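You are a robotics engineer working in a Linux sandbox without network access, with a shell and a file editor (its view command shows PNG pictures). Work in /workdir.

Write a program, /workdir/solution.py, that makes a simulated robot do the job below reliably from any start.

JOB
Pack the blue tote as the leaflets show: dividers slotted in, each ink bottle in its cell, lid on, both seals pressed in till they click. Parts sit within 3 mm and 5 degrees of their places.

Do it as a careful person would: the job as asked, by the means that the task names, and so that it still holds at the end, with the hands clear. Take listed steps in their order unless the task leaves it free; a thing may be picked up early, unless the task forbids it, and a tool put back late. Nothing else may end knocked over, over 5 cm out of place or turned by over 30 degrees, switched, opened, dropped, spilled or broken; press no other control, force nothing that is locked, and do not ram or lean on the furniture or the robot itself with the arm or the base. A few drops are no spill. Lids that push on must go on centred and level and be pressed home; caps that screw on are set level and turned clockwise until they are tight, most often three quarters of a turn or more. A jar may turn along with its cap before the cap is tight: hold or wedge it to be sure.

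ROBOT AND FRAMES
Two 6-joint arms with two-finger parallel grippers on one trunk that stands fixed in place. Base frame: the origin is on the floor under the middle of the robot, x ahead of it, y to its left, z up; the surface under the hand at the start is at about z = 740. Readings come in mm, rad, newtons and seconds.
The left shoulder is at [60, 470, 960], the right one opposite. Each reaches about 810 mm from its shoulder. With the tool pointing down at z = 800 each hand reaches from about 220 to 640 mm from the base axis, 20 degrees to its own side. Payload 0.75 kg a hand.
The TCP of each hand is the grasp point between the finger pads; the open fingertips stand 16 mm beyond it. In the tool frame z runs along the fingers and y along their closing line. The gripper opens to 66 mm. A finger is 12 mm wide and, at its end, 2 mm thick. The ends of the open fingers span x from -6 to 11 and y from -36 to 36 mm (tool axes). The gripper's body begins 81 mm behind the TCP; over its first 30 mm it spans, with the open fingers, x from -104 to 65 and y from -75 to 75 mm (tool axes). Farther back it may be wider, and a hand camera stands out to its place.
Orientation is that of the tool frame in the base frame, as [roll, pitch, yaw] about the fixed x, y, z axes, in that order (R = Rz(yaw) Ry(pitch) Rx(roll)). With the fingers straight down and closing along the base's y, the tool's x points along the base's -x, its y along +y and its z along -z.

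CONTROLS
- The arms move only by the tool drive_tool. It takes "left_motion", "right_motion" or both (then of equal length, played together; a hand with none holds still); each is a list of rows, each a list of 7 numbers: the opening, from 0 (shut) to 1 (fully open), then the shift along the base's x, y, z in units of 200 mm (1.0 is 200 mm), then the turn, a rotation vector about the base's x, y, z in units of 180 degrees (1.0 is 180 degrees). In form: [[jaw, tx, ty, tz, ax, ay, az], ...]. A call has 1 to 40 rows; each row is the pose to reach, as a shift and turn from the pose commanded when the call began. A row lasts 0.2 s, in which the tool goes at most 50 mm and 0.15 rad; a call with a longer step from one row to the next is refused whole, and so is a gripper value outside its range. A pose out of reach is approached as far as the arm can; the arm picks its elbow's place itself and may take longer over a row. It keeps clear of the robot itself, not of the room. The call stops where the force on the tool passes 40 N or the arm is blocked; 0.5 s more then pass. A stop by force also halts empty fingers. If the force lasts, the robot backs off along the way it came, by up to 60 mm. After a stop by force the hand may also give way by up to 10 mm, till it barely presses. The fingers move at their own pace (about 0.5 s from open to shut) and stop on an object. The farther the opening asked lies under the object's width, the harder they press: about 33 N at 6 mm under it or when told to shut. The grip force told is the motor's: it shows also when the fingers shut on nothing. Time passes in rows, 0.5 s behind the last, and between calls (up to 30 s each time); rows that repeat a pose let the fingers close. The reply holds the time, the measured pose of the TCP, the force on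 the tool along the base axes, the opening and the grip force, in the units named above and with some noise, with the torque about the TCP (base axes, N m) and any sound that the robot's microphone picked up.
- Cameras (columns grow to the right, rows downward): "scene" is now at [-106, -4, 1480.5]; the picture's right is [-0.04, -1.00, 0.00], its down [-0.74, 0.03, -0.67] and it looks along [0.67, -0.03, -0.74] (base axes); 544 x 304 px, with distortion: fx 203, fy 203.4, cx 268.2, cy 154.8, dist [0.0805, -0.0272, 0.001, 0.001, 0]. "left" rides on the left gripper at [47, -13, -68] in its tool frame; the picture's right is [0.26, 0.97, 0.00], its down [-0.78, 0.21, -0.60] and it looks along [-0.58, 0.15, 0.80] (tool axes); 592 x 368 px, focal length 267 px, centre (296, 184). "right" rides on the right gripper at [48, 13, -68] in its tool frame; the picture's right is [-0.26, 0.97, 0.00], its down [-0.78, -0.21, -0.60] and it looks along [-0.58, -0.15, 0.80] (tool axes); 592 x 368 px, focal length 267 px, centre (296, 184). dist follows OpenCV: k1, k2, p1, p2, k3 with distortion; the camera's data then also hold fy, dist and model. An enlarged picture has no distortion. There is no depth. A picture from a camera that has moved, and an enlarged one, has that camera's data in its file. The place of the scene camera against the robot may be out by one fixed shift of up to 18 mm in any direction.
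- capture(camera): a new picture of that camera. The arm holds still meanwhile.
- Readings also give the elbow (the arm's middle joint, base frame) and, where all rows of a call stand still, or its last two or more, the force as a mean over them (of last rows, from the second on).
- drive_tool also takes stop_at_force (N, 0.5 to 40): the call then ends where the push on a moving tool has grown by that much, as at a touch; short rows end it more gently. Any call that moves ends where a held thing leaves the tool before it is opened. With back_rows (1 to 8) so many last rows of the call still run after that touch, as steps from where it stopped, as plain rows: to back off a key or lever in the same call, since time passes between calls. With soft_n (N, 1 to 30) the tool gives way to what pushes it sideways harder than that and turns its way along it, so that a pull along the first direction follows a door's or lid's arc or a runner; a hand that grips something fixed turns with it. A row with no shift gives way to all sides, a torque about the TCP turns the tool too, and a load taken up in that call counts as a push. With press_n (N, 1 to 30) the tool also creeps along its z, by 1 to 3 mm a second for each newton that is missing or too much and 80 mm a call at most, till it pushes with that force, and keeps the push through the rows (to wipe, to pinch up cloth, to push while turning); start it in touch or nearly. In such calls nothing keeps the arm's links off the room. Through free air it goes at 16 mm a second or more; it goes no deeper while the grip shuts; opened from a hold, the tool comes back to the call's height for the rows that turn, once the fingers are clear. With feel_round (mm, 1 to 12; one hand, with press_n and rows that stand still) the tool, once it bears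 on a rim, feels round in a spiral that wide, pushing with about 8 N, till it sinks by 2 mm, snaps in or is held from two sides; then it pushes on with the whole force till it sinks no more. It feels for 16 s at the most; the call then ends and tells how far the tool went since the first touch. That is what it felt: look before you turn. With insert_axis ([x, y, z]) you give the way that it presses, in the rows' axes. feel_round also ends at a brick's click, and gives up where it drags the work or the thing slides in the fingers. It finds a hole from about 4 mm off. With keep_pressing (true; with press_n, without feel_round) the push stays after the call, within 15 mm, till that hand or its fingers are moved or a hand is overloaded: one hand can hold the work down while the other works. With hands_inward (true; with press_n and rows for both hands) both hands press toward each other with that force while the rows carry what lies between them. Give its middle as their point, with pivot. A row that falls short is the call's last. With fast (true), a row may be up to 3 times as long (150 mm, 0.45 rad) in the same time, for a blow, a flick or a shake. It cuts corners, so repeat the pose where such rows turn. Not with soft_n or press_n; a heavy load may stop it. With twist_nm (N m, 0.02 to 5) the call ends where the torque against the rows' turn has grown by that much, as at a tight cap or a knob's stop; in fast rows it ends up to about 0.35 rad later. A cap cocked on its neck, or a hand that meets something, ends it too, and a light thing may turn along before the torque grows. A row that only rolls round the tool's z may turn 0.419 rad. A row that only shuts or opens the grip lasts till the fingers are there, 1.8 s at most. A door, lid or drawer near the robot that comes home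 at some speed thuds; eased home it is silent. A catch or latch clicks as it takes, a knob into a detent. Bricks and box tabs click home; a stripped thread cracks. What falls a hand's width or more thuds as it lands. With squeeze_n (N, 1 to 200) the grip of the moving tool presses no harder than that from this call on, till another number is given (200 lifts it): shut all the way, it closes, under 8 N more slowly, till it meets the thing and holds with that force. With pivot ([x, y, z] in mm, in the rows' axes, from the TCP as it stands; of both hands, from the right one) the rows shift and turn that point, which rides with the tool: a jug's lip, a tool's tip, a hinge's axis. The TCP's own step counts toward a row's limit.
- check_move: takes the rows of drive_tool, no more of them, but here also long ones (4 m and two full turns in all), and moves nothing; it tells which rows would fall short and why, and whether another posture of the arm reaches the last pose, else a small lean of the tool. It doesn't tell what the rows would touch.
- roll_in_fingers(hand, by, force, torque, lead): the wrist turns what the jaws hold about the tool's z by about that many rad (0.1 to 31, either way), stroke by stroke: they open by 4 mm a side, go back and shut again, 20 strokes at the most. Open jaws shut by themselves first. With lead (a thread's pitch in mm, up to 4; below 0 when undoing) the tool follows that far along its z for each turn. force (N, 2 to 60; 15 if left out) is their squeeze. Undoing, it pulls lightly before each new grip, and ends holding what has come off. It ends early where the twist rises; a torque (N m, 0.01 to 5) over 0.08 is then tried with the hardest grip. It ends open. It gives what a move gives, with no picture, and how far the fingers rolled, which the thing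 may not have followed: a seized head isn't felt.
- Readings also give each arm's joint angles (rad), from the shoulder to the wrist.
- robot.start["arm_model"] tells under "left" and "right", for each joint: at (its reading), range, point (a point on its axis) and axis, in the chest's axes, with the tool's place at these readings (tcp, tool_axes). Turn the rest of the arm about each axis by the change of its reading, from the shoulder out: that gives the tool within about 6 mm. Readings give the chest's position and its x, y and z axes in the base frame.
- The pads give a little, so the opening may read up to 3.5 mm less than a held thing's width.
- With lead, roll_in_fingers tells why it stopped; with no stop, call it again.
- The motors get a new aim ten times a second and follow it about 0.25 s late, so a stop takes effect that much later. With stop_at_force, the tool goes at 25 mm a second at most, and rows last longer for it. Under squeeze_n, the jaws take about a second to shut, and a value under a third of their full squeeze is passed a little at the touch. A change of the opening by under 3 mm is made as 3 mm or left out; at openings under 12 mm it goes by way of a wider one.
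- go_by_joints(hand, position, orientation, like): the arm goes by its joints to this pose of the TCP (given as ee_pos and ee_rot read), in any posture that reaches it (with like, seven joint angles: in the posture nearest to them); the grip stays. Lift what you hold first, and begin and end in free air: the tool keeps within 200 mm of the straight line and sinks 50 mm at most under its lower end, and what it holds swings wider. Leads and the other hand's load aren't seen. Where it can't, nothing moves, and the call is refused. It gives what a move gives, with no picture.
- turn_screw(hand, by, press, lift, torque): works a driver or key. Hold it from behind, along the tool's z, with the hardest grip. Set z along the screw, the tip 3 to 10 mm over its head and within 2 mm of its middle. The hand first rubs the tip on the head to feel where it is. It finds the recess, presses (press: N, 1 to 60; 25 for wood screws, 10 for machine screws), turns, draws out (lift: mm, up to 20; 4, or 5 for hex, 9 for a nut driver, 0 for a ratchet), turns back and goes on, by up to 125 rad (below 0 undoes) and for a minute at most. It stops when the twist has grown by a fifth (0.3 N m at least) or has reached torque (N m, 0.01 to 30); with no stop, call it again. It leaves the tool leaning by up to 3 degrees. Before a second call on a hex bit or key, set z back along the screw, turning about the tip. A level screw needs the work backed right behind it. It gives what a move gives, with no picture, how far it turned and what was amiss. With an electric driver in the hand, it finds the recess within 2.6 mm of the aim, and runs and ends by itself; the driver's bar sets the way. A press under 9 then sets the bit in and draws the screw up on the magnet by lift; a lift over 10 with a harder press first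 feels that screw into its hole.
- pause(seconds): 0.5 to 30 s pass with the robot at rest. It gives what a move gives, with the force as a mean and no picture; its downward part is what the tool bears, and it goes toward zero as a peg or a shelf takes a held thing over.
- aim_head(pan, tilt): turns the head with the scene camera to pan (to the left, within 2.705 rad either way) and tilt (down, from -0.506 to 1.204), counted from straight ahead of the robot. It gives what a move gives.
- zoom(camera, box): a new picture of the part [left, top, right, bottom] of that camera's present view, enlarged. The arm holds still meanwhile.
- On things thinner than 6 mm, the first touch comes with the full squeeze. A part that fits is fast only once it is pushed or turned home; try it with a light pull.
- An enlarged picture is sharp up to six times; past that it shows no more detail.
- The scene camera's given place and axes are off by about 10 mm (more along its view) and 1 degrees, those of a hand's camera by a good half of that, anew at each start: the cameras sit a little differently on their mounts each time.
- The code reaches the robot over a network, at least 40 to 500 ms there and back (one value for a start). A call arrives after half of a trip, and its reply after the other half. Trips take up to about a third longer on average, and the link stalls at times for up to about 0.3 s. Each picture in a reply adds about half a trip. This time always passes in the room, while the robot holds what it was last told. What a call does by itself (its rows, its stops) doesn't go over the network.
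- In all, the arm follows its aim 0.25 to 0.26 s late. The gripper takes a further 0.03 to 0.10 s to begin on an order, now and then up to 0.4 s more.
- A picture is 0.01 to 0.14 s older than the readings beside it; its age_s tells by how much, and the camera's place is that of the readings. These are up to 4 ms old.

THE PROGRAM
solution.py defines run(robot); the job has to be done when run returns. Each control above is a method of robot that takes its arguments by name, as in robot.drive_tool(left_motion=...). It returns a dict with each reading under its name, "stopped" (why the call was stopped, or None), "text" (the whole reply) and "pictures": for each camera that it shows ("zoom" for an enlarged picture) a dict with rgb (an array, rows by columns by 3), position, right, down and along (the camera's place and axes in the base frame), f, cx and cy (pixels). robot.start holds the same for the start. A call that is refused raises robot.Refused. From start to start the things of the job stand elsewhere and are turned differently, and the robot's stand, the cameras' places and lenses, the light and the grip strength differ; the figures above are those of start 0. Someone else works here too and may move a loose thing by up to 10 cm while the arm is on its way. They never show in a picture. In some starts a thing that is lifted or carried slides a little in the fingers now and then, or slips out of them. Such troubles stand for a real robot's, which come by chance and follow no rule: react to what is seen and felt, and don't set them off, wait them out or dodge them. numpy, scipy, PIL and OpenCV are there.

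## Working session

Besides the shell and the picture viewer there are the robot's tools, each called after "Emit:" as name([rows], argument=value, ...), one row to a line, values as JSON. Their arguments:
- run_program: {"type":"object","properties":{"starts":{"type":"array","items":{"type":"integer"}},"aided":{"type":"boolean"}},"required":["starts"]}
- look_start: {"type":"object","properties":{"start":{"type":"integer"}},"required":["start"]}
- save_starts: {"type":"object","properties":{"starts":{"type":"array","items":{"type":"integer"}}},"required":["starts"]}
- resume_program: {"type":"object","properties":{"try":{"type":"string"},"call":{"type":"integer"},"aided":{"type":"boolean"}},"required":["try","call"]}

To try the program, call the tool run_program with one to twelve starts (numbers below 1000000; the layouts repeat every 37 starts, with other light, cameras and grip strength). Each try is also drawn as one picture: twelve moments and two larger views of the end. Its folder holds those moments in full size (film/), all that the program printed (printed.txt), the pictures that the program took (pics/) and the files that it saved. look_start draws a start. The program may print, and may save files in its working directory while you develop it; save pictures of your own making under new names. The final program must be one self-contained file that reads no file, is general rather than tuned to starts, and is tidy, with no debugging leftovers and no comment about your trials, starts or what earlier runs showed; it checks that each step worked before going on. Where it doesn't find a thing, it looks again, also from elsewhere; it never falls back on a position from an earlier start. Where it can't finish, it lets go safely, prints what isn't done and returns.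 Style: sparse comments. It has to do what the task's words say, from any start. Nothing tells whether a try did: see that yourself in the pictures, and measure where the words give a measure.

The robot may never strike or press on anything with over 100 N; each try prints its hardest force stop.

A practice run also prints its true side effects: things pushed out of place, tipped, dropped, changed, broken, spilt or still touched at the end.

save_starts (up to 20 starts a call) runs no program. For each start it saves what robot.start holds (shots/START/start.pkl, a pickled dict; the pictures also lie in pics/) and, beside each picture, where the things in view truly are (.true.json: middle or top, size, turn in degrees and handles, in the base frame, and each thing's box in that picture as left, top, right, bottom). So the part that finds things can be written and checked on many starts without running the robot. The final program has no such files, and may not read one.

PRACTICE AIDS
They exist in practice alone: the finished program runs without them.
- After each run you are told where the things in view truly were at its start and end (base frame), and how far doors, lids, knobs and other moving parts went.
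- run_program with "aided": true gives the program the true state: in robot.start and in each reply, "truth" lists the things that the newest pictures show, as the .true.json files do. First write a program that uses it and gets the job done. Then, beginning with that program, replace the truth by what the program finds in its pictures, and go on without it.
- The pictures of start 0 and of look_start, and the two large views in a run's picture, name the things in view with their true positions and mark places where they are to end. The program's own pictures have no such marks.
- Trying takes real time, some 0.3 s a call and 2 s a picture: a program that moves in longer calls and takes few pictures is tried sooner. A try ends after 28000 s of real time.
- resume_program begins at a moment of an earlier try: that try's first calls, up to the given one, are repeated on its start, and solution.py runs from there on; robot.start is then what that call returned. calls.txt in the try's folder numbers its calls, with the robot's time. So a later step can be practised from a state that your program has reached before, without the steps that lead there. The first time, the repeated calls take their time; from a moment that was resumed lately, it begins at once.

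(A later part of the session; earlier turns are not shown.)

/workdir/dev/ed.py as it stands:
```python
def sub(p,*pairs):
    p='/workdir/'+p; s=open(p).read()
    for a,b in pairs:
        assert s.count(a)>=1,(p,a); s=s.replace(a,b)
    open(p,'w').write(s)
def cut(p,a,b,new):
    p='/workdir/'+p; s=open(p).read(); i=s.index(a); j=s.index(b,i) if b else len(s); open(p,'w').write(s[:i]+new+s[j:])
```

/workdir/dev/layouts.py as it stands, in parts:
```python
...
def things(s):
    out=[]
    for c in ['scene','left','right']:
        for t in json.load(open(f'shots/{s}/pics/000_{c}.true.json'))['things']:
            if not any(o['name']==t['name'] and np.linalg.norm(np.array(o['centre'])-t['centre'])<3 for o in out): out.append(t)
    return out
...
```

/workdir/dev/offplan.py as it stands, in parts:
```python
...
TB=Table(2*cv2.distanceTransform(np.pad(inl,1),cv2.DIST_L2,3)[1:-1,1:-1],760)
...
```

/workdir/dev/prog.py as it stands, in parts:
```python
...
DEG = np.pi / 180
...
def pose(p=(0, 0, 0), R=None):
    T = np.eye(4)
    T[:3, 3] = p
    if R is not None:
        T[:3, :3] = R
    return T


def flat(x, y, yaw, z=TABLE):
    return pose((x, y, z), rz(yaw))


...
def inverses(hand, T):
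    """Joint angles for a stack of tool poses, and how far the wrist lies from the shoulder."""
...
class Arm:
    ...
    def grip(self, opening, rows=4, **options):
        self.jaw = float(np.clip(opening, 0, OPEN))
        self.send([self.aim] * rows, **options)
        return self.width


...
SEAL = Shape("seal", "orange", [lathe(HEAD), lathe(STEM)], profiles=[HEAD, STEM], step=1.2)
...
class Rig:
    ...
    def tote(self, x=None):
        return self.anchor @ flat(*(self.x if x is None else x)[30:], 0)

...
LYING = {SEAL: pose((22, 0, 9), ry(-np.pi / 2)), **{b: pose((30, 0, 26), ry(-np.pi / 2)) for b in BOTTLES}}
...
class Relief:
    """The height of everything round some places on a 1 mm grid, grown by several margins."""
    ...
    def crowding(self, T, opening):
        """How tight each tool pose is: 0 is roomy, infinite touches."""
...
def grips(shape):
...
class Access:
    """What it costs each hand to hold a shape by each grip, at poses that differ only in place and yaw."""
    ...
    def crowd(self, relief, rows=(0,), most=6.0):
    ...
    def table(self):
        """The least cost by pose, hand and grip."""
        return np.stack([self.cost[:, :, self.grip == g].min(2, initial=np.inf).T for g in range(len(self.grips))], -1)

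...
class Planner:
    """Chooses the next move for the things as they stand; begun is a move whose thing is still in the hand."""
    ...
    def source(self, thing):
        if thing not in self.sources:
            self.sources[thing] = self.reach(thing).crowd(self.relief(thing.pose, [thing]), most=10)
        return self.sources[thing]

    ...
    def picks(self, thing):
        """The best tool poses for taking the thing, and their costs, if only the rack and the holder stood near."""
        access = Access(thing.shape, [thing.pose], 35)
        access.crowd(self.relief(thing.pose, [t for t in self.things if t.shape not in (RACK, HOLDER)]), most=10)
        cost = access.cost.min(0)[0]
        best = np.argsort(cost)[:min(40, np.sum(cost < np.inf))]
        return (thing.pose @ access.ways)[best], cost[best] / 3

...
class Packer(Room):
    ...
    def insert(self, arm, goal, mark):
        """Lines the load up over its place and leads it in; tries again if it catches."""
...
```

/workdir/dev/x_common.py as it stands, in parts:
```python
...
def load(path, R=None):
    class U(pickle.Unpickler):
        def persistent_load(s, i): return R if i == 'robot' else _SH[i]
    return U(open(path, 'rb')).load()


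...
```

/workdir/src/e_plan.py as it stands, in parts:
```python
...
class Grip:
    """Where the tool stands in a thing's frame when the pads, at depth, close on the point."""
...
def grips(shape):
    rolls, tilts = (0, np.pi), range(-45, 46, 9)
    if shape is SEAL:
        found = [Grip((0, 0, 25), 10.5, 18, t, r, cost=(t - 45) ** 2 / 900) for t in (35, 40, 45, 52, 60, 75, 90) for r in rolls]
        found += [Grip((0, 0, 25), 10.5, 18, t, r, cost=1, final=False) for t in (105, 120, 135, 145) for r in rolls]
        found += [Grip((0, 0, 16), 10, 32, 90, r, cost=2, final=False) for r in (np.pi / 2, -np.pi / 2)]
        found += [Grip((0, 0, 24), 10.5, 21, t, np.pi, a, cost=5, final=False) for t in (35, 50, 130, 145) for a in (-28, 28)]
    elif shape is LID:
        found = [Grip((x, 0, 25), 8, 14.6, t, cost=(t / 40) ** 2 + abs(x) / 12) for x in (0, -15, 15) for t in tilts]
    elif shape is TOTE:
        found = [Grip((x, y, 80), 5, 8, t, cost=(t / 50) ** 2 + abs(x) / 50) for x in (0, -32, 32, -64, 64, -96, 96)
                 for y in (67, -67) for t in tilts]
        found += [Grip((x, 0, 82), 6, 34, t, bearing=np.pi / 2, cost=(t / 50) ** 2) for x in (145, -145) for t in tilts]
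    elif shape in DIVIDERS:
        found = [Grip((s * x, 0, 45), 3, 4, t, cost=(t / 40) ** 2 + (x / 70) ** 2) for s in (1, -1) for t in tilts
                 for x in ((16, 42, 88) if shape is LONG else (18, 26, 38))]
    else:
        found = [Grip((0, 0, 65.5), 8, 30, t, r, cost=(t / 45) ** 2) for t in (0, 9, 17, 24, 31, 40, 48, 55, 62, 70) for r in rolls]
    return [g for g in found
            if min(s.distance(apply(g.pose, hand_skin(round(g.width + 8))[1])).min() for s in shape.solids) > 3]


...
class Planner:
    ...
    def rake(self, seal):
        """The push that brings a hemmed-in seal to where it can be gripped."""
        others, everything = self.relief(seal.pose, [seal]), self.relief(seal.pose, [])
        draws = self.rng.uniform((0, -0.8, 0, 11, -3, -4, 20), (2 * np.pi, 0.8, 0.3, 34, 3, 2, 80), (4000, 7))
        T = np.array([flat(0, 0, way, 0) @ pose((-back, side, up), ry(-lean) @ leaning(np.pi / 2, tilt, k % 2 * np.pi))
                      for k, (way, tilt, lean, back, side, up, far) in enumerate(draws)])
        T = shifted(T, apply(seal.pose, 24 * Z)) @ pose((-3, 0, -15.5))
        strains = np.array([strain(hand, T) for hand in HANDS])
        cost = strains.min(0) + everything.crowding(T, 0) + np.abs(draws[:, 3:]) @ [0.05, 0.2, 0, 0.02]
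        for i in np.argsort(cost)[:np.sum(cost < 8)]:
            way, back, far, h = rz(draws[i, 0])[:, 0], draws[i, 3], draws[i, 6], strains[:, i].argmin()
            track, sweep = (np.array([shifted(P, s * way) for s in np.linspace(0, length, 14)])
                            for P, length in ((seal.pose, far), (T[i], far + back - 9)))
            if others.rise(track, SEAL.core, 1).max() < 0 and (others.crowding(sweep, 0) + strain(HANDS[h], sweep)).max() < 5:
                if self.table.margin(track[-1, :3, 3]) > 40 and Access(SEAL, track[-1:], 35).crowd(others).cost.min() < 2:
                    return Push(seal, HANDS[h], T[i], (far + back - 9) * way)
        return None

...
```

View /workdir/dev/m.png

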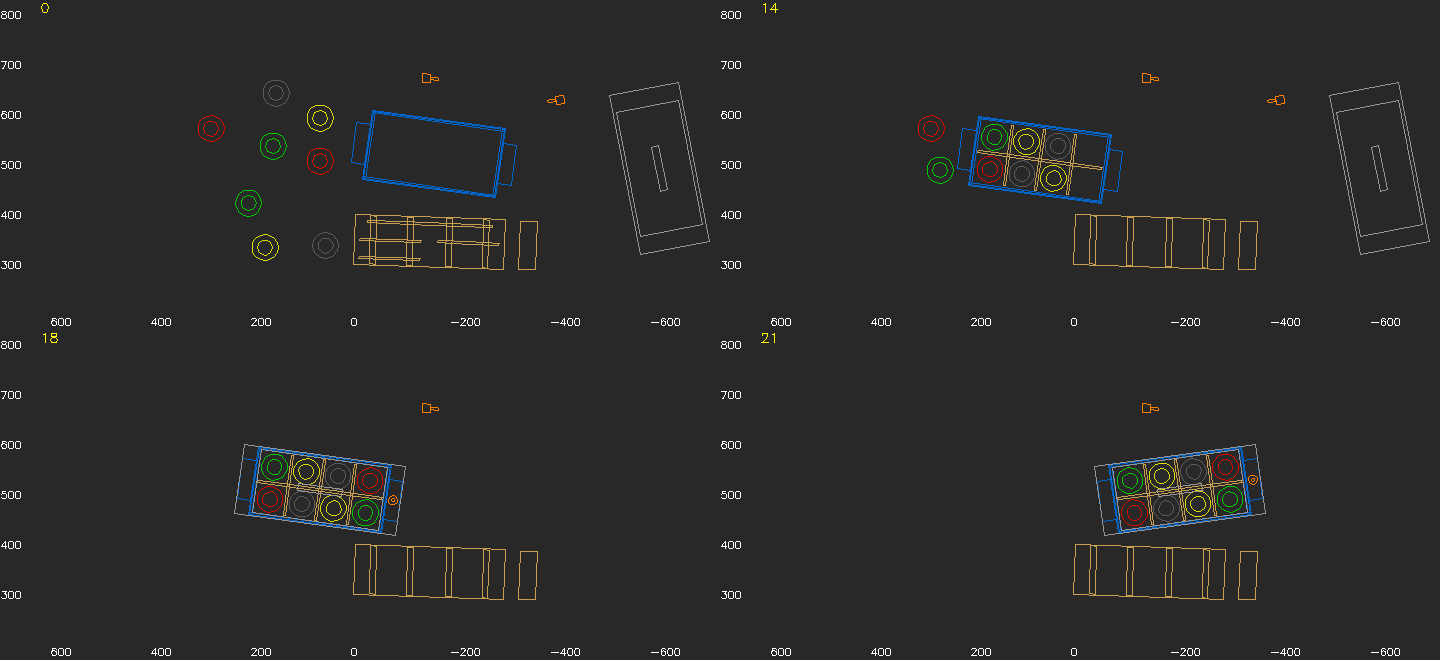

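```bash
cd /workdir; cat > dev/t.py <<'E'
import sys; sys.path.insert(0,'/workdir/dev')
from draw import *
from offplan2 import top,TB
for n in (0,10,14,17):
    T=load('/tmp/plan_10_%d.pkl'%n); P=Planner(T,TB)
    s=[t for t in P.loose if t.shape is SEAL and t.pose[1,3]>-200][0]
    a=Access(SEAL,[s.pose],35); c=a.cost[1,0]; i=np.argsort(c)[:4]
    print(n,P.tote.pose[:2,3],P.source(s).table().min(), P.picks(s)[1]*3)
    if n==0:
        for j in i:
            G=s.pose@a.ways[j]; q,sp=inverses('right',G[None]); print(c[j],a.grips[a.grip[j]].width,G[:3,2],q,sp,Relief([],G).crowding(G[None],a.grips[a.grip[j]].width+8))
# how far can seals be taken from a bare table, by direction
for r in (620,660,680,700,720):
    out=[]
    for d in range(0,360,15):
        T=flat(60+r*np.cos(.5),-470+r*np.sin(.5),.5+d*DEG)@LYING[SEAL]
        out.append(Access(SEAL,[T],35).crowd(Relief([],T),most=10).cost[1].min())
    print(r,np.round(out).tolist())
from layouts import things
print(sorted(round(np.hypot(t['centre'][0]-60,t['centre'][1]+470)) for s in range(37) for t in things(s) if 'orange' in t['name'])[-12:])
print([s for s in range(37) if sum('orange' in t['name'] for t in things(s))<2])
E
python dev/t.py
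```

```text
0 [ 522. -148.] inf []
3.45090115070343 21 [ 0.46  0.68 -0.57] [[0.36 1.15 0.99 1.31 0.52 1.48]] [559.08] [inf]
inf 18 [-0.09 -0.81 -0.57] [[ 0.68  1.47  0.23 -0.73  2.09 -0.94]] [818.11] [inf]
inf 18 [-0.08 -0.76 -0.64] [[ 0.67  1.45  0.23 -0.66  2.05 -0.93]] [808.9] [inf]
inf 18 [-0.09 -0.81 -0.57] [[ 0.68  1.46  0.23 -0.74  2.09  2.19]] [815.16] [inf]
10 [510.  80.] inf []
14 [510.  80.] inf []
17 [510.  80.] inf []
620 [0.0, 0.0, 0.0, 1.0, 1.0, 2.0, 2.0, 2.0, 2.0, 1.0, 1.0, 1.0, 1.0, 1.0, 1.0, 1.0, 2.0, 2.0, 2.0, 2.0, 1.0, 1.0, 0.0, 0.0]
660 [1.0, 1.0, 1.0, 2.0, 2.0, 2.0, 2.0, 2.0, 2.0, 3.0, 2.0, 1.0, 1.0, 1.0, 2.0, 3.0, 2.0, 2.0, 2.0, 2.0, 2.0, 2.0, 1.0, 1.0]
680 [1.0, 1.0, 1.0, 4.0, 3.0, 2.0, 3.0, 3.0, 2.0, 4.0, 2.0, 2.0, 2.0, 2.0, 2.0, 4.0, 2.0, 3.0, 3.0, 2.0, 3.0, 4.0, 1.0, 1.0]
700 [2.0, 1.0, 3.0, 5.0, inf, 3.0, 3.0, 2.0, 5.0, 5.0, inf, 2.0, 2.0, 2.0, inf, 5.0, 5.0, 2.0, 3.0, 3.0, inf, 5.0, 3.0, 1.0]
720 [2.0, 3.0, inf, inf, inf, inf, 4.0, inf, inf, inf, inf, inf, 5.0, inf, inf, inf, inf, inf, 4.0, inf, inf, inf, inf, 3.0]
[565, 567, 570, 574, 576, 585, 589, 595, 613, 625, 642, 696]
[13, 28, 30]
```

```bash
cd /workdir; cat > dev/t.py <<'E'
import sys; sys.path.insert(0,'/workdir/dev')
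from ed import *
sub('src/e_plan.py',('for t in (105, 120, 135, 145) for r in rolls]','for t in (105, 120, 132, 140) for r in rolls]'),
('found += [Grip((0, 0, 16), 10, 32, 90, r, cost=2, final=False) for r in (np.pi / 2, -np.pi / 2)]',
 'found += [Grip((0, 0, 16), 10, 32, 90, r, bearing=5 * DEG, cost=2, final=False) for r in (np.pi / 2, -np.pi / 2)]'),
('for t in (35, 50, 130, 145) for a in (-28, 28)]','for t in (41, 50, 130, 139) for a in (-28, 28)]'),
('(0, -0.8, 0, 11, -3, -4, 20), (2 * np.pi, 0.8, 0.3, 34, 3, 2, 80), (4000, 7)','(0, -0.9, -0.3, 11, -3, -4, 15), (2 * np.pi, 0.9, 0.5, 34, 3, 2, 80), (8000, 7)'),
('crowd(others).cost.min() < 2:','crowd(others).cost.min() < 3.5:'))
E
python dev/t.py; python dev/build.py dev/x_common.py dev/x_spy.py dev/x_6.py; cat > dev/t.py <<'E'
import sys; sys.path.insert(0,'/workdir/dev')
from draw import *
for r in (680,700,720):
    out=[]
    for d in range(0,360,15):
        T=flat(60+r*np.cos(.5),-470+r*np.sin(.5),.5+d*DEG)@LYING[SEAL]
        out.append(Access(SEAL,[T],35).crowd(Relief([],T),most=10).cost[1].min())
    print(r,np.round(out).tolist())
E
python dev/t.py; OMP_NUM_THREADS=1 python dev/offplan2.py "[10,11,34,36]" | sed -E 's/[LR](lo|sh|gr|ye|bl|re)[0-3] //g'
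```

```text
680 [1.0, 1.0, 1.0, 4.0, 3.0, 3.0, 2.0, 3.0, 3.0, 4.0, 2.0, 2.0, 2.0, 2.0, 2.0, 4.0, 3.0, 2.0, 2.0, 2.0, 3.0, 4.0, 1.0, 1.0]
700 [2.0, 1.0, 3.0, 4.0, 7.0, 3.0, 4.0, 3.0, 4.0, 5.0, 5.0, 2.0, 2.0, 2.0, 5.0, 5.0, inf, 3.0, 3.0, 3.0, 7.0, 4.0, 3.0, 1.0]
720 [2.0, 3.0, 6.0, 7.0, inf, 5.0, inf, 4.0, inf, inf, inf, 5.0, 5.0, 5.0, inf, inf, inf, inf, inf, inf, inf, 7.0, 6.0, 3.0]
10 21 Lye~ Lgr~ Lre~ T(510,80,82) PUSH Rli4 Rse3 Rse^ Lse1 21s
11 23 T(600,-199,98) PUSH Lre~ Lgr~ T(539,0,90) Lre~ Lye~ Rli6 Rse1 Rse~ Lse1 18s
34 21 Rse~ T(490,-160,90) Lgr~ T(490,-20,90) Lre5 Lye~ Rbl~ Rli1 Rse1 Rse2 14s
36 17 T(480,99,90) Rli4 Rse1 Rse~ Lse2 5s
```

Emit:
run_program(starts=[195,196,198,200,211,213,215,216], aided=true)

```text
start 195: the program ran to its end; ended at 204 s after 114 calls; force stops 0; side effects: none; picture: runs/029_start195/film.png
truly, at the start (base frame, mm): blue tote middle [522.0, -148.0, 783.0], turned -98.0 degrees; long divider middle [382.0, -140.0, 774.0], turned -92.0 degrees; short divider middle [349.0, -61.0, 774.0], turned -92.0 degrees; short divider middle [344.0, -217.0, 774.0], turned -92.0 degrees; short divider middle [313.0, -59.0, 774.0], turned -92.0 degrees; red ink bottle middle [573.0, 298.0, 776.0], turned -37.0 degrees; black ink bottle middle [339.0, 69.0, 776.0], turned 2.0 degrees; yellow ink bottle middle [594.0, 80.0, 776.0], turned 9.0 degrees; green ink bottle middle [424.0, 223.0, 776.0], turned -75.0 degrees; green ink bottle middle [538.0, 174.0, 776.0], turned -33.0 degrees; yellow ink bottle middle [335.0, 190.0, 776.0], turned -112.0 degrees; black ink bottle middle [644.0, 168.0, 776.0], turned 52.0 degrees; red ink bottle middle [508.0, 80.0, 776.0], turned 150.0 degrees; grey tote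 lid middle [493.0, -599.0, 757.0], turned 11.0 degrees; orange seal middle [629.0, -392.0, 749.0], turned -82.0 degrees; divider rack middle [346.0, -139.0, 751.0], turned -92.0 degrees
truly, at the end (base frame, mm): blue tote middle [522.0, -148.0, 783.0], turned -98.0 degrees; long divider middle [382.0, -140.0, 774.0], turned -92.0 degrees; short divider middle [349.0, -61.0, 774.0], turned -92.0 degrees; short divider middle [344.0, -217.0, 774.0], turned -92.0 degrees; short divider middle [313.0, -59.0, 774.0], turned -92.0 degrees; red ink bottle middle [573.0, 298.0, 776.0], turned -37.0 degrees; black ink bottle middle [339.0, 69.0, 776.0], turned 2.0 degrees; yellow ink bottle middle [594.0, 80.0, 776.0], turned 9.0 degrees; green ink bottle middle [424.0, 223.0, 776.0], turned -75.0 degrees; green ink bottle middle [538.0, 174.0, 776.0], turned -33.0 degrees; yellow ink bottle middle [335.0, 190.0, 776.0], turned -112.0 degrees; black ink bottle middle [644.0, 168.0, 776.0], turned 52.0 degrees; red ink bottle middle [508.0, 80.0, 776.0], turned 150.0 degrees; grey tote lid middle [493.0, -599.0, 757.0], turned 11.0 degrees; orange seal middle [629.0, -392.0, 749.0], turned -82.0 degrees; orange seal middle [673.0, -141.0, 749.0], turned 84.0 degrees
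CRASH

start 196: the program ran to its end; ended at 13 s after 15 calls; force stops 0; side effects: none; picture: runs/029_start196/film.png
truly, at the start (base frame, mm): blue tote middle [648.0, -161.0, 783.0], turned 78.0 degrees; long divider middle [441.0, -117.0, 774.0], turned -86.0 degrees; short divider middle [400.0, -41.0, 774.0], turned -86.0 degrees; short divider middle [410.0, -197.0, 774.0], turned -86.0 degrees; short divider middle [364.0, -43.0, 774.0], turned -86.0 degrees; red ink bottle middle [617.0, 119.0, 776.0], turned -5.0 degrees; black ink bottle middle [456.0, 346.0, 776.0], turned 68.0 degrees; yellow ink bottle middle [719.0, 140.0, 776.0], turned -17.0 degrees; green ink bottle middle [722.0, 338.0, 776.0], turned 123.0 degrees; green ink bottle middle [530.0, 101.0, 776.0], turned 67.0 degrees; yellow ink bottle middle [519.0, 255.0, 776.0], turned -51.0 degrees; black ink bottle middle [646.0, 252.0, 776.0], turned -17.0 degrees; red ink bottle middle [410.0, 244.0, 776.0], turned 64.0 degrees; grey tote lid middle [505.0, -496.0, 757.0], turned -9.0 degrees; orange seal middle [506.0, -250.0, 749.0], turned -63.0 degrees; orange seal middle [386.0, -362.0, 749.0], turned -160.0 degrees
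truly, at the end (base frame, mm): blue tote middle [648.0, -161.0, 783.0], turned 78.0 degrees; long divider middle [441.0, -117.0, 774.0], turned -86.0 degrees; short divider middle [400.0, -41.0, 774.0], turned -86.0 degrees; short divider middle [410.0, -197.0, 774.0], turned -86.0 degrees; short divider middle [364.0, -43.0, 774.0], turned -86.0 degrees; red ink bottle middle [617.0, 119.0, 776.0], turned -5.0 degrees; black ink bottle middle [456.0, 346.0, 776.0], turned 68.0 degrees; yellow ink bottle middle [719.0, 140.0, 776.0], turned -17.0 degrees; green ink bottle middle [722.0, 338.0, 776.0], turned 123.0 degrees; green ink bottle middle [530.0, 101.0, 776.0], turned 67.0 degrees; yellow ink bottle middle [519.0, 255.0, 776.0], turned -51.0 degrees; black ink bottle middle [646.0, 252.0, 776.0], turned -17.0 degrees; red ink bottle middle [410.0, 244.0, 776.0], turned 64.0 degrees; grey tote lid middle [505.0, -496.0, 757.0], turned -9.0 degrees; orange seal middle [506.0, -250.0, 749.0], turned -63.0 degrees; orange seal middle [386.0, -362.0, 749.0], turned -160.0 degrees
stopped: the tote is not to be seen
undone 15

start 198: the program ran to its end; ended at 132 s after 71 calls; force stops 0; side effects: none; picture: runs/029_start198/film.png
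truly, at the start (base frame, mm): blue tote middle [520.0, -172.0, 783.0], turned -88.0 degrees; long divider middle [393.0, -132.0, 774.0], turned -85.0 degrees; short divider middle [351.0, -57.0, 774.0], turned -85.0 degrees; short divider middle [363.0, -213.0, 774.0], turned -85.0 degrees; short divider middle [315.0, -60.0, 774.0], turned -85.0 degrees; red ink bottle middle [405.0, 78.0, 776.0], turned 26.0 degrees; black ink bottle middle [321.0, 100.0, 776.0], turned 115.0 degrees; yellow ink bottle middle [508.0, 179.0, 776.0], turned -98.0 degrees; green ink bottle middle [653.0, 178.0, 776.0], turned 175.0 degrees; green ink bottle middle [498.0, 291.0, 776.0], turned 45.0 degrees; yellow ink bottle middle [404.0, 186.0, 776.0], turned 94.0 degrees; black ink bottle middle [658.0, 263.0, 776.0], turned 25.0 degrees; red ink bottle middle [534.0, 77.0, 776.0], turned -102.0 degrees; grey tote lid middle [496.0, -594.0, 757.0], turned 169.0 degrees; orange seal middle [301.0, -433.0, 749.0], turned 67.0 degrees; divider rack middle [357.0, -135.0, 751.0], turned -85.0 degrees
truly, at the end (base frame, mm): blue tote middle [520.0, -172.0, 783.0], turned -88.0 degrees; long divider middle [393.0, -132.0, 774.0], turned -85.0 degrees; short divider middle [351.0, -57.0, 774.0], turned -85.0 degrees; short divider middle [363.0, -213.0, 774.0], turned -85.0 degrees; short divider middle [315.0, -60.0, 774.0], turned -85.0 degrees; red ink bottle middle [405.0, 78.0, 776.0], turned 26.0 degrees; black ink bottle middle [321.0, 100.0, 776.0], turned 115.0 degrees; yellow ink bottle middle [508.0, 179.0, 776.0], turned -98.0 degrees; green ink bottle middle [653.0, 178.0, 776.0], turned 175.0 degrees; green ink bottle middle [498.0, 291.0, 776.0], turned 45.0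 degrees; yellow ink bottle middle [404.0, 186.0, 776.0], turned 94.0 degrees; black ink bottle middle [658.0, 263.0, 776.0], turned 25.0 degrees; red ink bottle middle [534.0, 77.0, 776.0], turned -102.0 degrees; grey tote lid middle [496.0, -594.0, 757.0], turned 169.0 degrees; orange seal middle [301.0, -433.0, 749.0], turned 67.0 degrees; orange seal middle [640.0, -239.0, 749.0], turned -126.0 degrees
CRASH

start 200: the program ran to its end; ended at 144 s after 78 calls; force stops 0; side effects: none; picture: runs/029_start200/film.png
truly, at the start (base frame, mm): blue tote middle [470.0, -200.0, 783.0], turned -96.0 degrees; long divider middle [351.0, -200.0, 774.0], turned -90.0 degrees; short divider middle [315.0, -122.0, 774.0], turned -90.0 degrees; short divider middle [315.0, -278.0, 774.0], turned -90.0 degrees; short divider middle [279.0, -122.0, 774.0], turned -90.0 degrees; red ink bottle middle [614.0, 82.0, 776.0], turned 31.0 degrees; black ink bottle middle [367.0, 101.0, 776.0], turned -61.0 degrees; yellow ink bottle middle [449.0, 28.0, 776.0], turned 4.0 degrees; green ink bottle middle [373.0, 194.0, 776.0], turned 92.0 degrees; green ink bottle middle [476.0, 184.0, 776.0], turned -174.0 degrees; yellow ink bottle middle [370.0, 298.0, 776.0], turned -107.0 degrees; black ink bottle middle [624.0, -118.0, 776.0], turned -8.0 degrees; red ink bottle middle [300.0, -3.0, 776.0], turned 80.0 degrees; grey tote lid middle [446.0, -535.0, 757.0], turned 6.0 degrees; orange seal middle [294.0, -372.0, 749.0], turned -172.0 degrees; divider rack middle [315.0, -200.0, 751.0], turned -90.0 degrees
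truly, at the end (base frame, mm): blue tote middle [470.0, -200.0, 783.0], turned -96.0 degrees; long divider middle [351.0, -200.0, 774.0], turned -90.0 degrees; short divider middle [315.0, -122.0, 774.0], turned -90.0 degrees; short divider middle [315.0, -278.0, 774.0], turned -90.0 degrees; short divider middle [279.0, -122.0, 774.0], turned -90.0 degrees; red ink bottle middle [614.0, 82.0, 776.0], turned 31.0 degrees; black ink bottle middle [367.0, 101.0, 776.0], turned -61.0 degrees; yellow ink bottle middle [449.0, 28.0, 776.0], turned 4.0 degrees; green ink bottle middle [373.0, 194.0, 776.0], turned 92.0 degrees; green ink bottle middle [476.0, 184.0, 776.0], turned -174.0 degrees; yellow ink bottle middle [370.0, 298.0, 776.0], turned -107.0 degrees; black ink bottle middle [624.0, -118.0, 776.0], turned -8.0 degrees; red ink bottle middle [300.0, -3.0, 776.0], turned 80.0 degrees; grey tote lid middle [446.0, -535.0, 757.0], turned 6.0 degrees; orange seal middle [294.0, -372.0, 749.0], turned -172.0 degrees; orange seal middle [592.0, -281.0, 749.0], turned -131.0 degrees
CRASH

start 211: the program ran to its end; ended at 132 s after 68 calls; force stops 0; side effects: none; picture: runs/029_start211/film.png
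truly, at the start (base frame, mm): blue tote middle [576.0, -44.0, 783.0], turned 97.0 degrees; long divider middle [445.0, 18.0, 774.0], turned -91.0 degrees; short divider middle [411.0, 97.0, 774.0], turned -91.0 degrees; short divider middle [407.0, -59.0, 774.0], turned -91.0 degrees; short divider middle [375.0, 97.0, 774.0], turned -91.0 degrees; red ink bottle middle [594.0, 362.0, 776.0], turned 73.0 degrees; black ink bottle middle [489.0, 327.0, 776.0], turned 143.0 degrees; yellow ink bottle middle [646.0, 185.0, 776.0], turned 48.0 degrees; green ink bottle middle [408.0, 226.0, 776.0], turned -151.0 degrees; green ink bottle middle [702.0, 287.0, 776.0], turned 15.0 degrees; yellow ink bottle middle [514.0, 173.0, 776.0], turned 101.0 degrees; black ink bottle middle [681.0, 444.0, 776.0], turned -11.0 degrees; red ink bottle middle [556.0, 450.0, 776.0], turned 157.0 degrees; grey tote lid middle [572.0, -414.0, 757.0], turned -2.0 degrees; orange seal middle [412.0, -239.0, 749.0], turned -30.0 degrees; orange seal middle [353.0, -360.0, 749.0], turned 170.0 degrees
truly, at the end (base frame, mm): blue tote middle [576.0, -44.0, 783.0], turned 97.0 degrees; long divider middle [445.0, 18.0, 774.0], turned -91.0 degrees; short divider middle [411.0, 97.0, 774.0], turned -91.0 degrees; short divider middle [407.0, -59.0, 774.0], turned -91.0 degrees; short divider middle [375.0, 97.0, 774.0], turned -91.0 degrees; red ink bottle middle [594.0, 362.0, 776.0], turned 73.0 degrees; black ink bottle middle [489.0, 327.0, 776.0], turned 143.0 degrees; yellow ink bottle middle [646.0, 185.0, 776.0], turned 48.0 degrees; green ink bottle middle [408.0, 226.0, 776.0], turned -151.0 degrees; green ink bottle middle [702.0, 287.0, 776.0], turned 15.0 degrees;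 yellow ink bottle middle [514.0, 173.0, 776.0], turned 101.0 degrees; black ink bottle middle [681.0, 444.0, 776.0], turned -11.0 degrees; red ink bottle middle [556.0, 450.0, 776.0], turned 157.0 degrees; grey tote lid middle [572.0, -414.0, 757.0], turned -2.0 degrees; orange seal middle [412.0, -239.0, 749.0], turned -30.0 degrees; orange seal middle [353.0, -360.0, 749.0], turned 170.0 degrees
CRASH

start 213: the program ran to its end; ended at 144 s after 82 calls; force stops 0; side effects: none; picture: runs/029_start213/film.png
truly, at the start (base frame, mm): blue tote middle [516.0, -155.0, 783.0], turned -89.0 degrees; long divider middle [401.0, -150.0, 774.0], turned -90.0 degrees; short divider middle [365.0, -72.0, 774.0], turned -90.0 degrees; short divider middle [365.0, -228.0, 774.0], turned -90.0 degrees; short divider middle [329.0, -72.0, 774.0], turned -90.0 degrees; red ink bottle middle [697.0, 166.0, 776.0], turned -85.0 degrees; black ink bottle middle [328.0, 98.0, 776.0], turned 174.0 degrees; yellow ink bottle middle [590.0, 87.0, 776.0], turned -128.0 degrees; green ink bottle middle [513.0, 306.0, 776.0], turned 173.0 degrees; green ink bottle middle [439.0, 88.0, 776.0], turned -44.0 degrees; yellow ink bottle middle [327.0, 246.0, 776.0], turned -16.0 degrees; black ink bottle middle [444.0, 221.0, 776.0], turned -172.0 degrees; red ink bottle middle [640.0, -175.0, 776.0], turned 25.0 degrees; grey tote lid middle [477.0, -593.0, 757.0], turned 21.0 degrees; orange seal middle [284.0, -30.0, 749.0], turned -58.0 degrees; seal holder middle [365.0, -355.0, 751.0], turned -90.0 degrees
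truly, at the end (base frame, mm): blue tote middle [516.0, -155.0, 783.0], turned -89.0 degrees; long divider middle [401.0, -150.0, 774.0], turned -90.0 degrees; short divider middle [365.0, -72.0, 774.0], turned -90.0 degrees; short divider middle [365.0, -228.0, 774.0], turned -90.0 degrees; short divider middle [329.0, -72.0, 774.0], turned -90.0 degrees; red ink bottle middle [697.0, 166.0, 776.0], turned -85.0 degrees; black ink bottle middle [328.0, 98.0, 776.0], turned 174.0 degrees; yellow ink bottle middle [590.0, 87.0, 776.0], turned -128.0 degrees; green ink bottle middle [513.0, 306.0, 776.0], turned 173.0 degrees; green ink bottle middle [439.0, 88.0, 776.0], turned -44.0 degrees; yellow ink bottle middle [327.0, 246.0, 776.0], turned -16.0 degrees; black ink bottle middle [444.0, 221.0, 776.0], turned -172.0 degrees; red ink bottle middle [640.0, -175.0, 776.0], turned 25.0 degrees; grey tote lid middle [477.0, -593.0, 757.0], turned 21.0 degrees; orange seal middle [284.0, -30.0, 749.0], turned -58.0 degrees; orange seal middle [634.0, -252.0, 749.0], turned -104.0 degrees
CRASH

start 215: the program ran to its end; ended at 120 s after 75 calls; force stops 0; side effects: none; picture: runs/029_start215/film.png
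truly, at the start (base frame, mm): blue tote middle [563.0, -69.0, 783.0], turned -94.0 degrees; long divider middle [382.0, -56.0, 774.0], turned -86.0 degrees; short divider middle [341.0, 20.0, 774.0], turned -86.0 degrees; short divider middle [352.0, -136.0, 774.0], turned -86.0 degrees; short divider middle [305.0, 17.0, 774.0], turned -86.0 degrees; red ink bottle middle [449.0, 182.0, 776.0], turned 84.0 degrees; black ink bottle middle [333.0, 180.0, 776.0], turned 90.0 degrees; yellow ink bottle middle [495.0, 285.0, 776.0], turned -110.0 degrees; green ink bottle middle [370.0, 264.0, 776.0], turned 13.0 degrees; green ink bottle middle [503.0, 388.0, 776.0], turned -94.0 degrees; yellow ink bottle middle [376.0, 373.0, 776.0], turned -53.0 degrees; black ink bottle middle [653.0, 275.0, 776.0], turned -122.0 degrees; red ink bottle middle [587.0, 195.0, 776.0], turned -9.0 degrees; grey tote lid middle [479.0, -463.0, 757.0], turned -7.0 degrees; orange seal middle [582.0, -320.0, 749.0], turned -11.0 degrees; orange seal middle [446.0, -54.0, 749.0], turned 31.0 degrees
truly, at the end (base frame, mm): blue tote middle [563.0, -69.0, 783.0], turned -94.0 degrees; long divider middle [382.0, -56.0, 774.0], turned -86.0 degrees; short divider middle [341.0, 20.0, 774.0], turned -86.0 degrees; short divider middle [352.0, -136.0, 774.0], turned -86.0 degrees; short divider middle [305.0, 17.0, 774.0], turned -86.0 degrees; red ink bottle middle [449.0, 182.0, 776.0], turned 84.0 degrees; black ink bottle middle [333.0, 180.0, 776.0], turned 90.0 degrees; yellow ink bottle middle [495.0, 285.0, 776.0], turned -110.0 degrees; green ink bottle middle [370.0, 264.0, 776.0], turned 13.0 degrees; green ink bottle middle [503.0, 388.0, 776.0], turned -94.0 degrees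; yellow ink bottle middle [376.0, 373.0, 776.0], turned -53.0 degrees; black ink bottle middle [653.0, 275.0, 776.0], turned -122.0 degrees; red ink bottle middle [587.0, 195.0, 776.0], turned -9.0 degrees; grey tote lid middle [479.0, -463.0, 757.0], turned -7.0 degrees; orange seal middle [582.0, -320.0, 749.0], turned -11.0 degrees; orange seal middle [446.0, -54.0, 749.0], turned 31.0 degrees
CRASH

start 216: the program ran to its end; ended at 128 s after 68 calls; force stops 0; side effects: none; picture: runs/029_start216/film.png
truly, at the start (base frame, mm): blue tote middle [577.0, -2.0, 783.0], turned -93.0 degrees; long divider middle [442.0, 26.0, 774.0], turned -87.0 degrees; short divider middle [402.0, 101.0, 774.0], turned -87.0 degrees; short divider middle [411.0, -54.0, 774.0], turned -87.0 degrees; short divider middle [366.0, 99.0, 774.0], turned -87.0 degrees; red ink bottle middle [613.0, 298.0, 776.0], turned 28.0 degrees; black ink bottle middle [572.0, 389.0, 776.0], turned 106.0 degrees; yellow ink bottle middle [671.0, 218.0, 776.0], turned -173.0 degrees; green ink bottle middle [448.0, 451.0, 776.0], turned -122.0 degrees; green ink bottle middle [520.0, 240.0, 776.0], turned 143.0 degrees; yellow ink bottle middle [400.0, 356.0, 776.0], turned -142.0 degrees; black ink bottle middle [694.0, 363.0, 776.0], turned 86.0 degrees; red ink bottle middle [391.0, 231.0, 776.0], turned 102.0 degrees; grey tote lid middle [541.0, -441.0, 757.0], turned -28.0 degrees; orange seal middle [411.0, -179.0, 749.0], turned 152.0 degrees; orange seal middle [379.0, -268.0, 749.0], turned 107.0 degrees
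truly, at the end (base frame, mm): blue tote middle [577.0, -2.0, 783.0], turned -93.0 degrees; long divider middle [442.0, 26.0, 774.0], turned -87.0 degrees; short divider middle [402.0, 101.0, 774.0], turned -87.0 degrees; short divider middle [411.0, -54.0, 774.0], turned -87.0 degrees; short divider middle [366.0, 99.0, 774.0], turned -87.0 degrees; red ink bottle middle [613.0, 298.0, 776.0], turned 28.0 degrees; black ink bottle middle [572.0, 389.0, 776.0], turned 106.0 degrees; yellow ink bottle middle [671.0, 218.0, 776.0], turned -173.0 degrees; green ink bottle middle [448.0, 451.0, 776.0], turned -122.0 degrees; green ink bottle middle [520.0, 240.0, 776.0], turned 143.0 degrees; yellow ink bottle middle [400.0, 356.0, 776.0], turned -142.0 degrees; black ink bottle middle [694.0, 363.0, 776.0], turned 86.0 degrees; red ink bottle middle [391.0, 231.0, 776.0], turned 102.0 degrees; grey tote lid middle [541.0, -441.0, 757.0], turned -28.0 degrees; orange seal middle [411.0, -179.0, 749.0], turned 152.0 degrees; orange seal middle [379.0, -268.0, 749.0], turned 107.0 degrees
CRASH
```

```bash
cd /workdir; ls runs | tail -12; for d in runs/029_start*; do echo == $d; tail -12 $d/log.txt; done; tail -5 /tmp/load.txt
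```

```text
028_start149
028_start168
028_start172
028_start179
029_start195
029_start196
029_start198
029_start200
029_start211
029_start213
029_start215
029_start216
== runs/029_start195
    move = self.next_move()
  File "solution.py", line 2119, in next_move
    t0 = time.process_time(); m = nm(s)
                                  ~~^^^
  File "solution.py", line 1899, in next_move
    self.audit()
    ~~~~~~~~~~^^
  File "solution.py", line 2132, in audit
    for t in things:
             ^^^^^^
TypeError: 'NoneType' object is not iterable

== runs/029_start196
         ~~~~~~~~~^^
  File "solution.py", line 1909, in work
    self.begin()
    ~~~~~~~~~~^^
  File "solution.py", line 1337, in begin
    self.moor()
    ~~~~~~~~~^^
  File "solution.py", line 1360, in moor
    raise Trouble("the tote is not to be seen")
prog.Trouble: the tote is not to be seen

END 15 5.1 cpu 4.374713666
== runs/029_start198
    move = self.next_move()
  File "solution.py", line 2119, in next_move
    t0 = time.process_time(); m = nm(s)
                                  ~~^^^
  File "solution.py", line 1899, in next_move
    self.audit()
    ~~~~~~~~~~^^
  File "solution.py", line 2132, in audit
    for t in things:
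             ^^^^^^
TypeError: 'NoneType' object is not iterable

== runs/029_start200
    move = self.next_move()
  File "solution.py", line 2119, in next_move
    t0 = time.process_time(); m = nm(s)
                                  ~~^^^
  File "solution.py", line 1899, in next_move
    self.audit()
    ~~~~~~~~~~^^
  File "solution.py", line 2132, in audit
    for t in things:
             ^^^^^^
TypeError: 'NoneType' object is not iterable

== runs/029_start211
    move = self.next_move()
  File "solution.py", line 2119, in next_move
    t0 = time.process_time(); m = nm(s)
                                  ~~^^^
  File "solution.py", line 1899, in next_move
    self.audit()
    ~~~~~~~~~~^^
  File "solution.py", line 2132, in audit
    for t in things:
             ^^^^^^
TypeError: 'NoneType' object is not iterable

== runs/029_start213
    move = self.next_move()
  File "solution.py", line 2119, in next_move
    t0 = time.process_time(); m = nm(s)
                                  ~~^^^
  File "solution.py", line 1899, in next_move
    self.audit()
    ~~~~~~~~~~^^
  File "solution.py", line 2132, in audit
    for t in things:
             ^^^^^^
TypeError: 'NoneType' object is not iterable

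== runs/029_start215
    move = self.next_move()
  File "solution.py", line 2119, in next_move
    t0 = time.process_time(); m = nm(s)
                                  ~~^^^
  File "solution.py", line 1899, in next_move
    self.audit()
    ~~~~~~~~~~^^
  File "solution.py", line 2132, in audit
    for t in things:
             ^^^^^^
TypeError: 'NoneType' object is not iterable

== runs/029_start216
    move = self.next_move()
  File "solution.py", line 2119, in next_move
    t0 = time.process_time(); m = nm(s)
                                  ~~^^^
  File "solution.py", line 1899, in next_move
    self.audit()
    ~~~~~~~~~~^^
  File "solution.py", line 2132, in audit
    for t in things:
             ^^^^^^
TypeError: 'NoneType' object is not iterable

3.63 1.57 1.10 2/162 8166
USER       PID %CPU %MEM    VSZ   RSS TTY      STAT START   TIME COMMAND
```

```bash
cd /workdir; cat dev/x_6.py dev/x_spy.py dev/x_common.py; wc -l src/*.py
```

```text
RESUME = None
MAXT = 6
class Abort(Exception): pass


def run(robot):
    R = Rec(robot); spy(R)
    try:
        room = restore(R, *RESUME) if RESUME else Packer(R)
        if RESUME: room.begin = lambda: None
        nm, pf, rc, sr = Packer.next_move, Packer.perform, Packer.recover, Packer.search
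        tally = [0, 0]
        def next_move(s):
            R.verbose = 0
            if tally[0] >= MAXT or tally[1] > 36: raise Abort()
            tally[1] += 1
            if s.table:
                for h in HANDS: s.rest(h)
                b = s.__dict__.pop('begin', None)
                if s.__dict__.get('done') is not None: report(s, R, s.__dict__.pop('done'))
                R.say('CHECKPOINT', checkpoint(s), 't', R.t)
            t0 = time.process_time(); m = nm(s)
            R.say('MOVE', describe(m), 'cpu %.0f' % (time.process_time() - t0), 'lacking', [x.name for x in s.lacking()]); R.verbose = 1
            return m
        def perform(s, m):
            try: pf(s, m); s.done = m.thing
            except Trouble as e: R.say('TROUBLE', e); tally[0] += 1; raise
        def search(s):
            a = s.lacking(); sr(s); R.say('SEARCH', [x.name for x in a], '->', [x.name for x in s.lacking()])
        Packer.next_move, Packer.perform, Packer.search = next_move, perform, search
        au = Packer.audit
        def audit(s):
            things = s.fresh
            R.verbose = 1; au(s); R.verbose = 0
            for t in things:
                if t.place is None or t not in s.things: R.say('TROUBLE audit', t.name, t in s.things); tally[0] += 0.5
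        Packer.audit = audit
        cal = Packer.calibrate
        def calibrate(s, h):
            r = cal(s, h); R.say('CAL', h, r, len(s.rig.seen), s.rig.offset(h) / DEG); return r
        Packer.calibrate = calibrate
        try: room.work()
        except Abort: R.say('ABORT'); print('abort'); R.save(); return
        except (Trouble, R.Refused) as e: print('stopped:', e); R.say('STOPPED', e, traceback.format_exc()[-400:])
        room.finish()
        if room.__dict__.get('done') is not None: report(room, R, room.done)
        print('undone', len(room.undone())); R.say('END', len(room.undone()), R.t, 'cpu', time.process_time())
    except Exception:
        R.say(traceback.format_exc()[-900:]); print('CRASH')
    R.save()


def spy(R):
    """logs the fits and the steps, and keeps a drawing of each fit"""
    os.makedirs('fits', exist_ok=True)
    init, count = Fit.__init__, [0]
    def fit_init(s, shape, prior, doubt, views, but=None):
        init(s, shape, prior, doubt, views, but)
        if not R.__dict__.get('verbose'): return
        count[0] += 1
        d = gap(prior @ pose(shape.middle), s.pose @ pose(shape.middle)); d[3:] /= DEG
        sd = np.sqrt(np.diag(moved(s.doubt, pose(shape.middle)))) * [1, 1, 1, 57, 57, 57] if s.count else ''
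        R.say('   fit%d %s %s n%s s%.2f d%s sd%s' % (count[0], shape.name[:6], '+'.join(v.camera[0] for v in views), s.matched, s.share, d, sd))
        for k, v in enumerate(views):
            im = cv2.resize(v.rgb[:, :, ::-1].astype(np.uint8), None, fx=1.5, fy=1.5, interpolation=cv2.INTER_CUBIC)
            E = s.visible(v)
            for p in v.project(apply(s.pose, E[:, :3])) * 1.5:
                cv2.circle(im, (int((p[0] - .5) * 16), int((p[1] - .5) * 16)), 14, (0, 255, 0) if shape.colour != 'green' else (255, 0, 255), -1, cv2.LINE_AA, 4)
            cv2.imwrite('fits/%d_%d.jpg' % (count[0], k), im)
    Fit.__init__ = fit_init
    def wrap_method(cls, name, show):
        f = getattr(cls, name)
        def g(s, *a, **k):
            r = f(s, *a, **k)
            if R.__dict__.get('verbose'): R.say('  ', name, show(s, a, r))
            return r
        setattr(cls, name, g)
    wrap_method(Arm, 'grip', lambda s, a, r: '%.1f %s' % (r, rel(last[0], s) if last[0] and a[0] else ''))
    last = [None, None]
    def rel(s, arm):
        if arm.hand in s.held: last[:] = s, s.held[arm.hand][0]
        thing = last[1]
        if not thing or thing.place is None and arm.hand not in s.held: return ''
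        o, t = true_of(R, thing), true_of(R, s.tote)
        if not (o and t): return ''
        T = flat(*t['centre'][:2], yaw_of(s.tote.pose))
        return 'true%s tilt%s' % (apply(inv(T), o['centre']), o['tilt'])
    wrap_method(Packer, 'bring', lambda s, a, r: 'h%d miss%s F%s %s' % (a[2], (a[0].tool() - s.aim(*a[:4]))[:3, 3], a[0].force, rel(s, a[0])))
    wrap_method(Packer, 'withdraw', lambda s, a, r: rel(s, a[0]))
    follow = Arm.follow
    def fol(s, path, *a, **k):
        r = follow(s, path, *a, **k)
        if s.load < 0: R.say('   push %.0f' % (-9.81 * s.load), (s.tool() - forward(s.hand, path[-1] + s.offset))[:3, 3], s.force, [(o['centre'], o['tilt']) for o in R.truth or [] if ('lid' in o['name'] or 'orange' in o['name']) and o['centre'][2] > 790])
        return r
    Arm.follow = fol


def describe(m):
    if isinstance(m, Push): return '%s PUSH %s %s by %s' % (m.hand, m.thing.name, m.thing.pose[:2, 3].round(), m.step.round())
    T, G = m.thing.pose @ m.take, m.goal @ m.leave
    return '%s %s %s->%s place %s cost %.1f tilt %d,%d' % (m.hand, m.thing.name, m.thing.pose[:2, 3].round(), m.goal[:2, 3].round(), m.place, m.cost,
                                                           np.arccos(min(1, -T[2, 2])) / DEG, np.arccos(min(1, -G[2, 2])) / DEG)


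def report(room, R, thing):
    """true pose of a thing in the tote's true frame"""
    R.capture(camera='scene')
    o, t = true_of(R, thing), true_of(R, room.tote)
    if o and t:
        T = flat(*t['centre'][:2], yaw_of(room.tote.pose) + wrap(t['yaw'] * DEG - yaw_of(room.tote.pose), np.pi))
        at = apply(inv(T), o['centre']) - apply(PLACES[thing.place][2], thing.shape.middle) if thing.place is not None else o['centre'] - apply(thing.pose, thing.shape.middle)
        R.say('   TRUE', thing.name, at, 'tilt', o.get('tilt'), 'yaw', round(wrap(o['yaw'] - t['yaw'], 90), 1), 'tote', t['centre'], t['yaw'])
import types, sys, copyreg
_m = types.ModuleType('prog'); _m.__dict__.update(globals()); sys.modules['prog'] = _m
for _c in list(globals().values()):
    if isinstance(_c, type) and _c.__module__ == __name__: _c.__module__ = 'prog'
_SH = {s.name: s for s in [TOTE, SEAL, LID, RACK, HOLDER, LONG, SHORT, TRUNK, FOREARM] + list(BOTTLE.values())}


class _P(pickle.Pickler):
    def persistent_id(s, o):
        if isinstance(o, Shape) and _SH.get(o.name) is o: return o.name
        if type(o).__name__ == 'Rec': return 'robot'


def dump(o, path):
    with open(path, 'wb') as f: _P(f).dump(o)


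def load(path, R=None):
    class U(pickle.Unpickler):
        def persistent_load(s, i): return R if i == 'robot' else _SH[i]
    return U(open(path, 'rb')).load()


def cube(c, r):
    return np.asarray(c, float) + np.array(list(itertools.product((-r, r), repeat=3)))


def checkpoint(room):
    R = room.robot
    n = R.base + len([1 for l in R.log if not isinstance(l[2], str)])
    last = room.last
    for v in last or []: v.maps = {}
    dump(room, 'room%d.pkl' % n)
    return n


def restore(R, run, n):
    import glob
    R.base = n
    return load(glob.glob('/workdir/runs/%s/room%d.pkl' % (run, n))[0], R)


KEY = {'rack': 'rack', 'holder': 'holder', 'lid': 'lid', 'tote': 'blue', 'seal': 'orange'}


def true_of(R, t):
    key, c = KEY.get(t.name, t.name.split()[0]), apply(t.pose, t.shape.middle)
    near = [o for o in R.truth or [] if key in o['name'] and not (key == 'orange' and 'holder' in o['name'])]
    return min(near, key=lambda o: norm(np.array(o['centre']) - c)) if near else None


def compare(room, R):
    """errors of the world model against the newest truth"""
    out = []
    for t in room.things:
        o = true_of(R, t)
        if o: out.append('%s%s' % (t.name[:3], (apply(t.pose, t.shape.middle) - o['centre']).round().astype(int)))
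    return ' '.join(out)
   199 src/a_base.py
   144 src/b_arm.py
   186 src/c_shapes.py
   262 src/d_see.py
   402 src/e_plan.py
   415 src/f_room.py
   333 src/g_work.py
  1941 total
```

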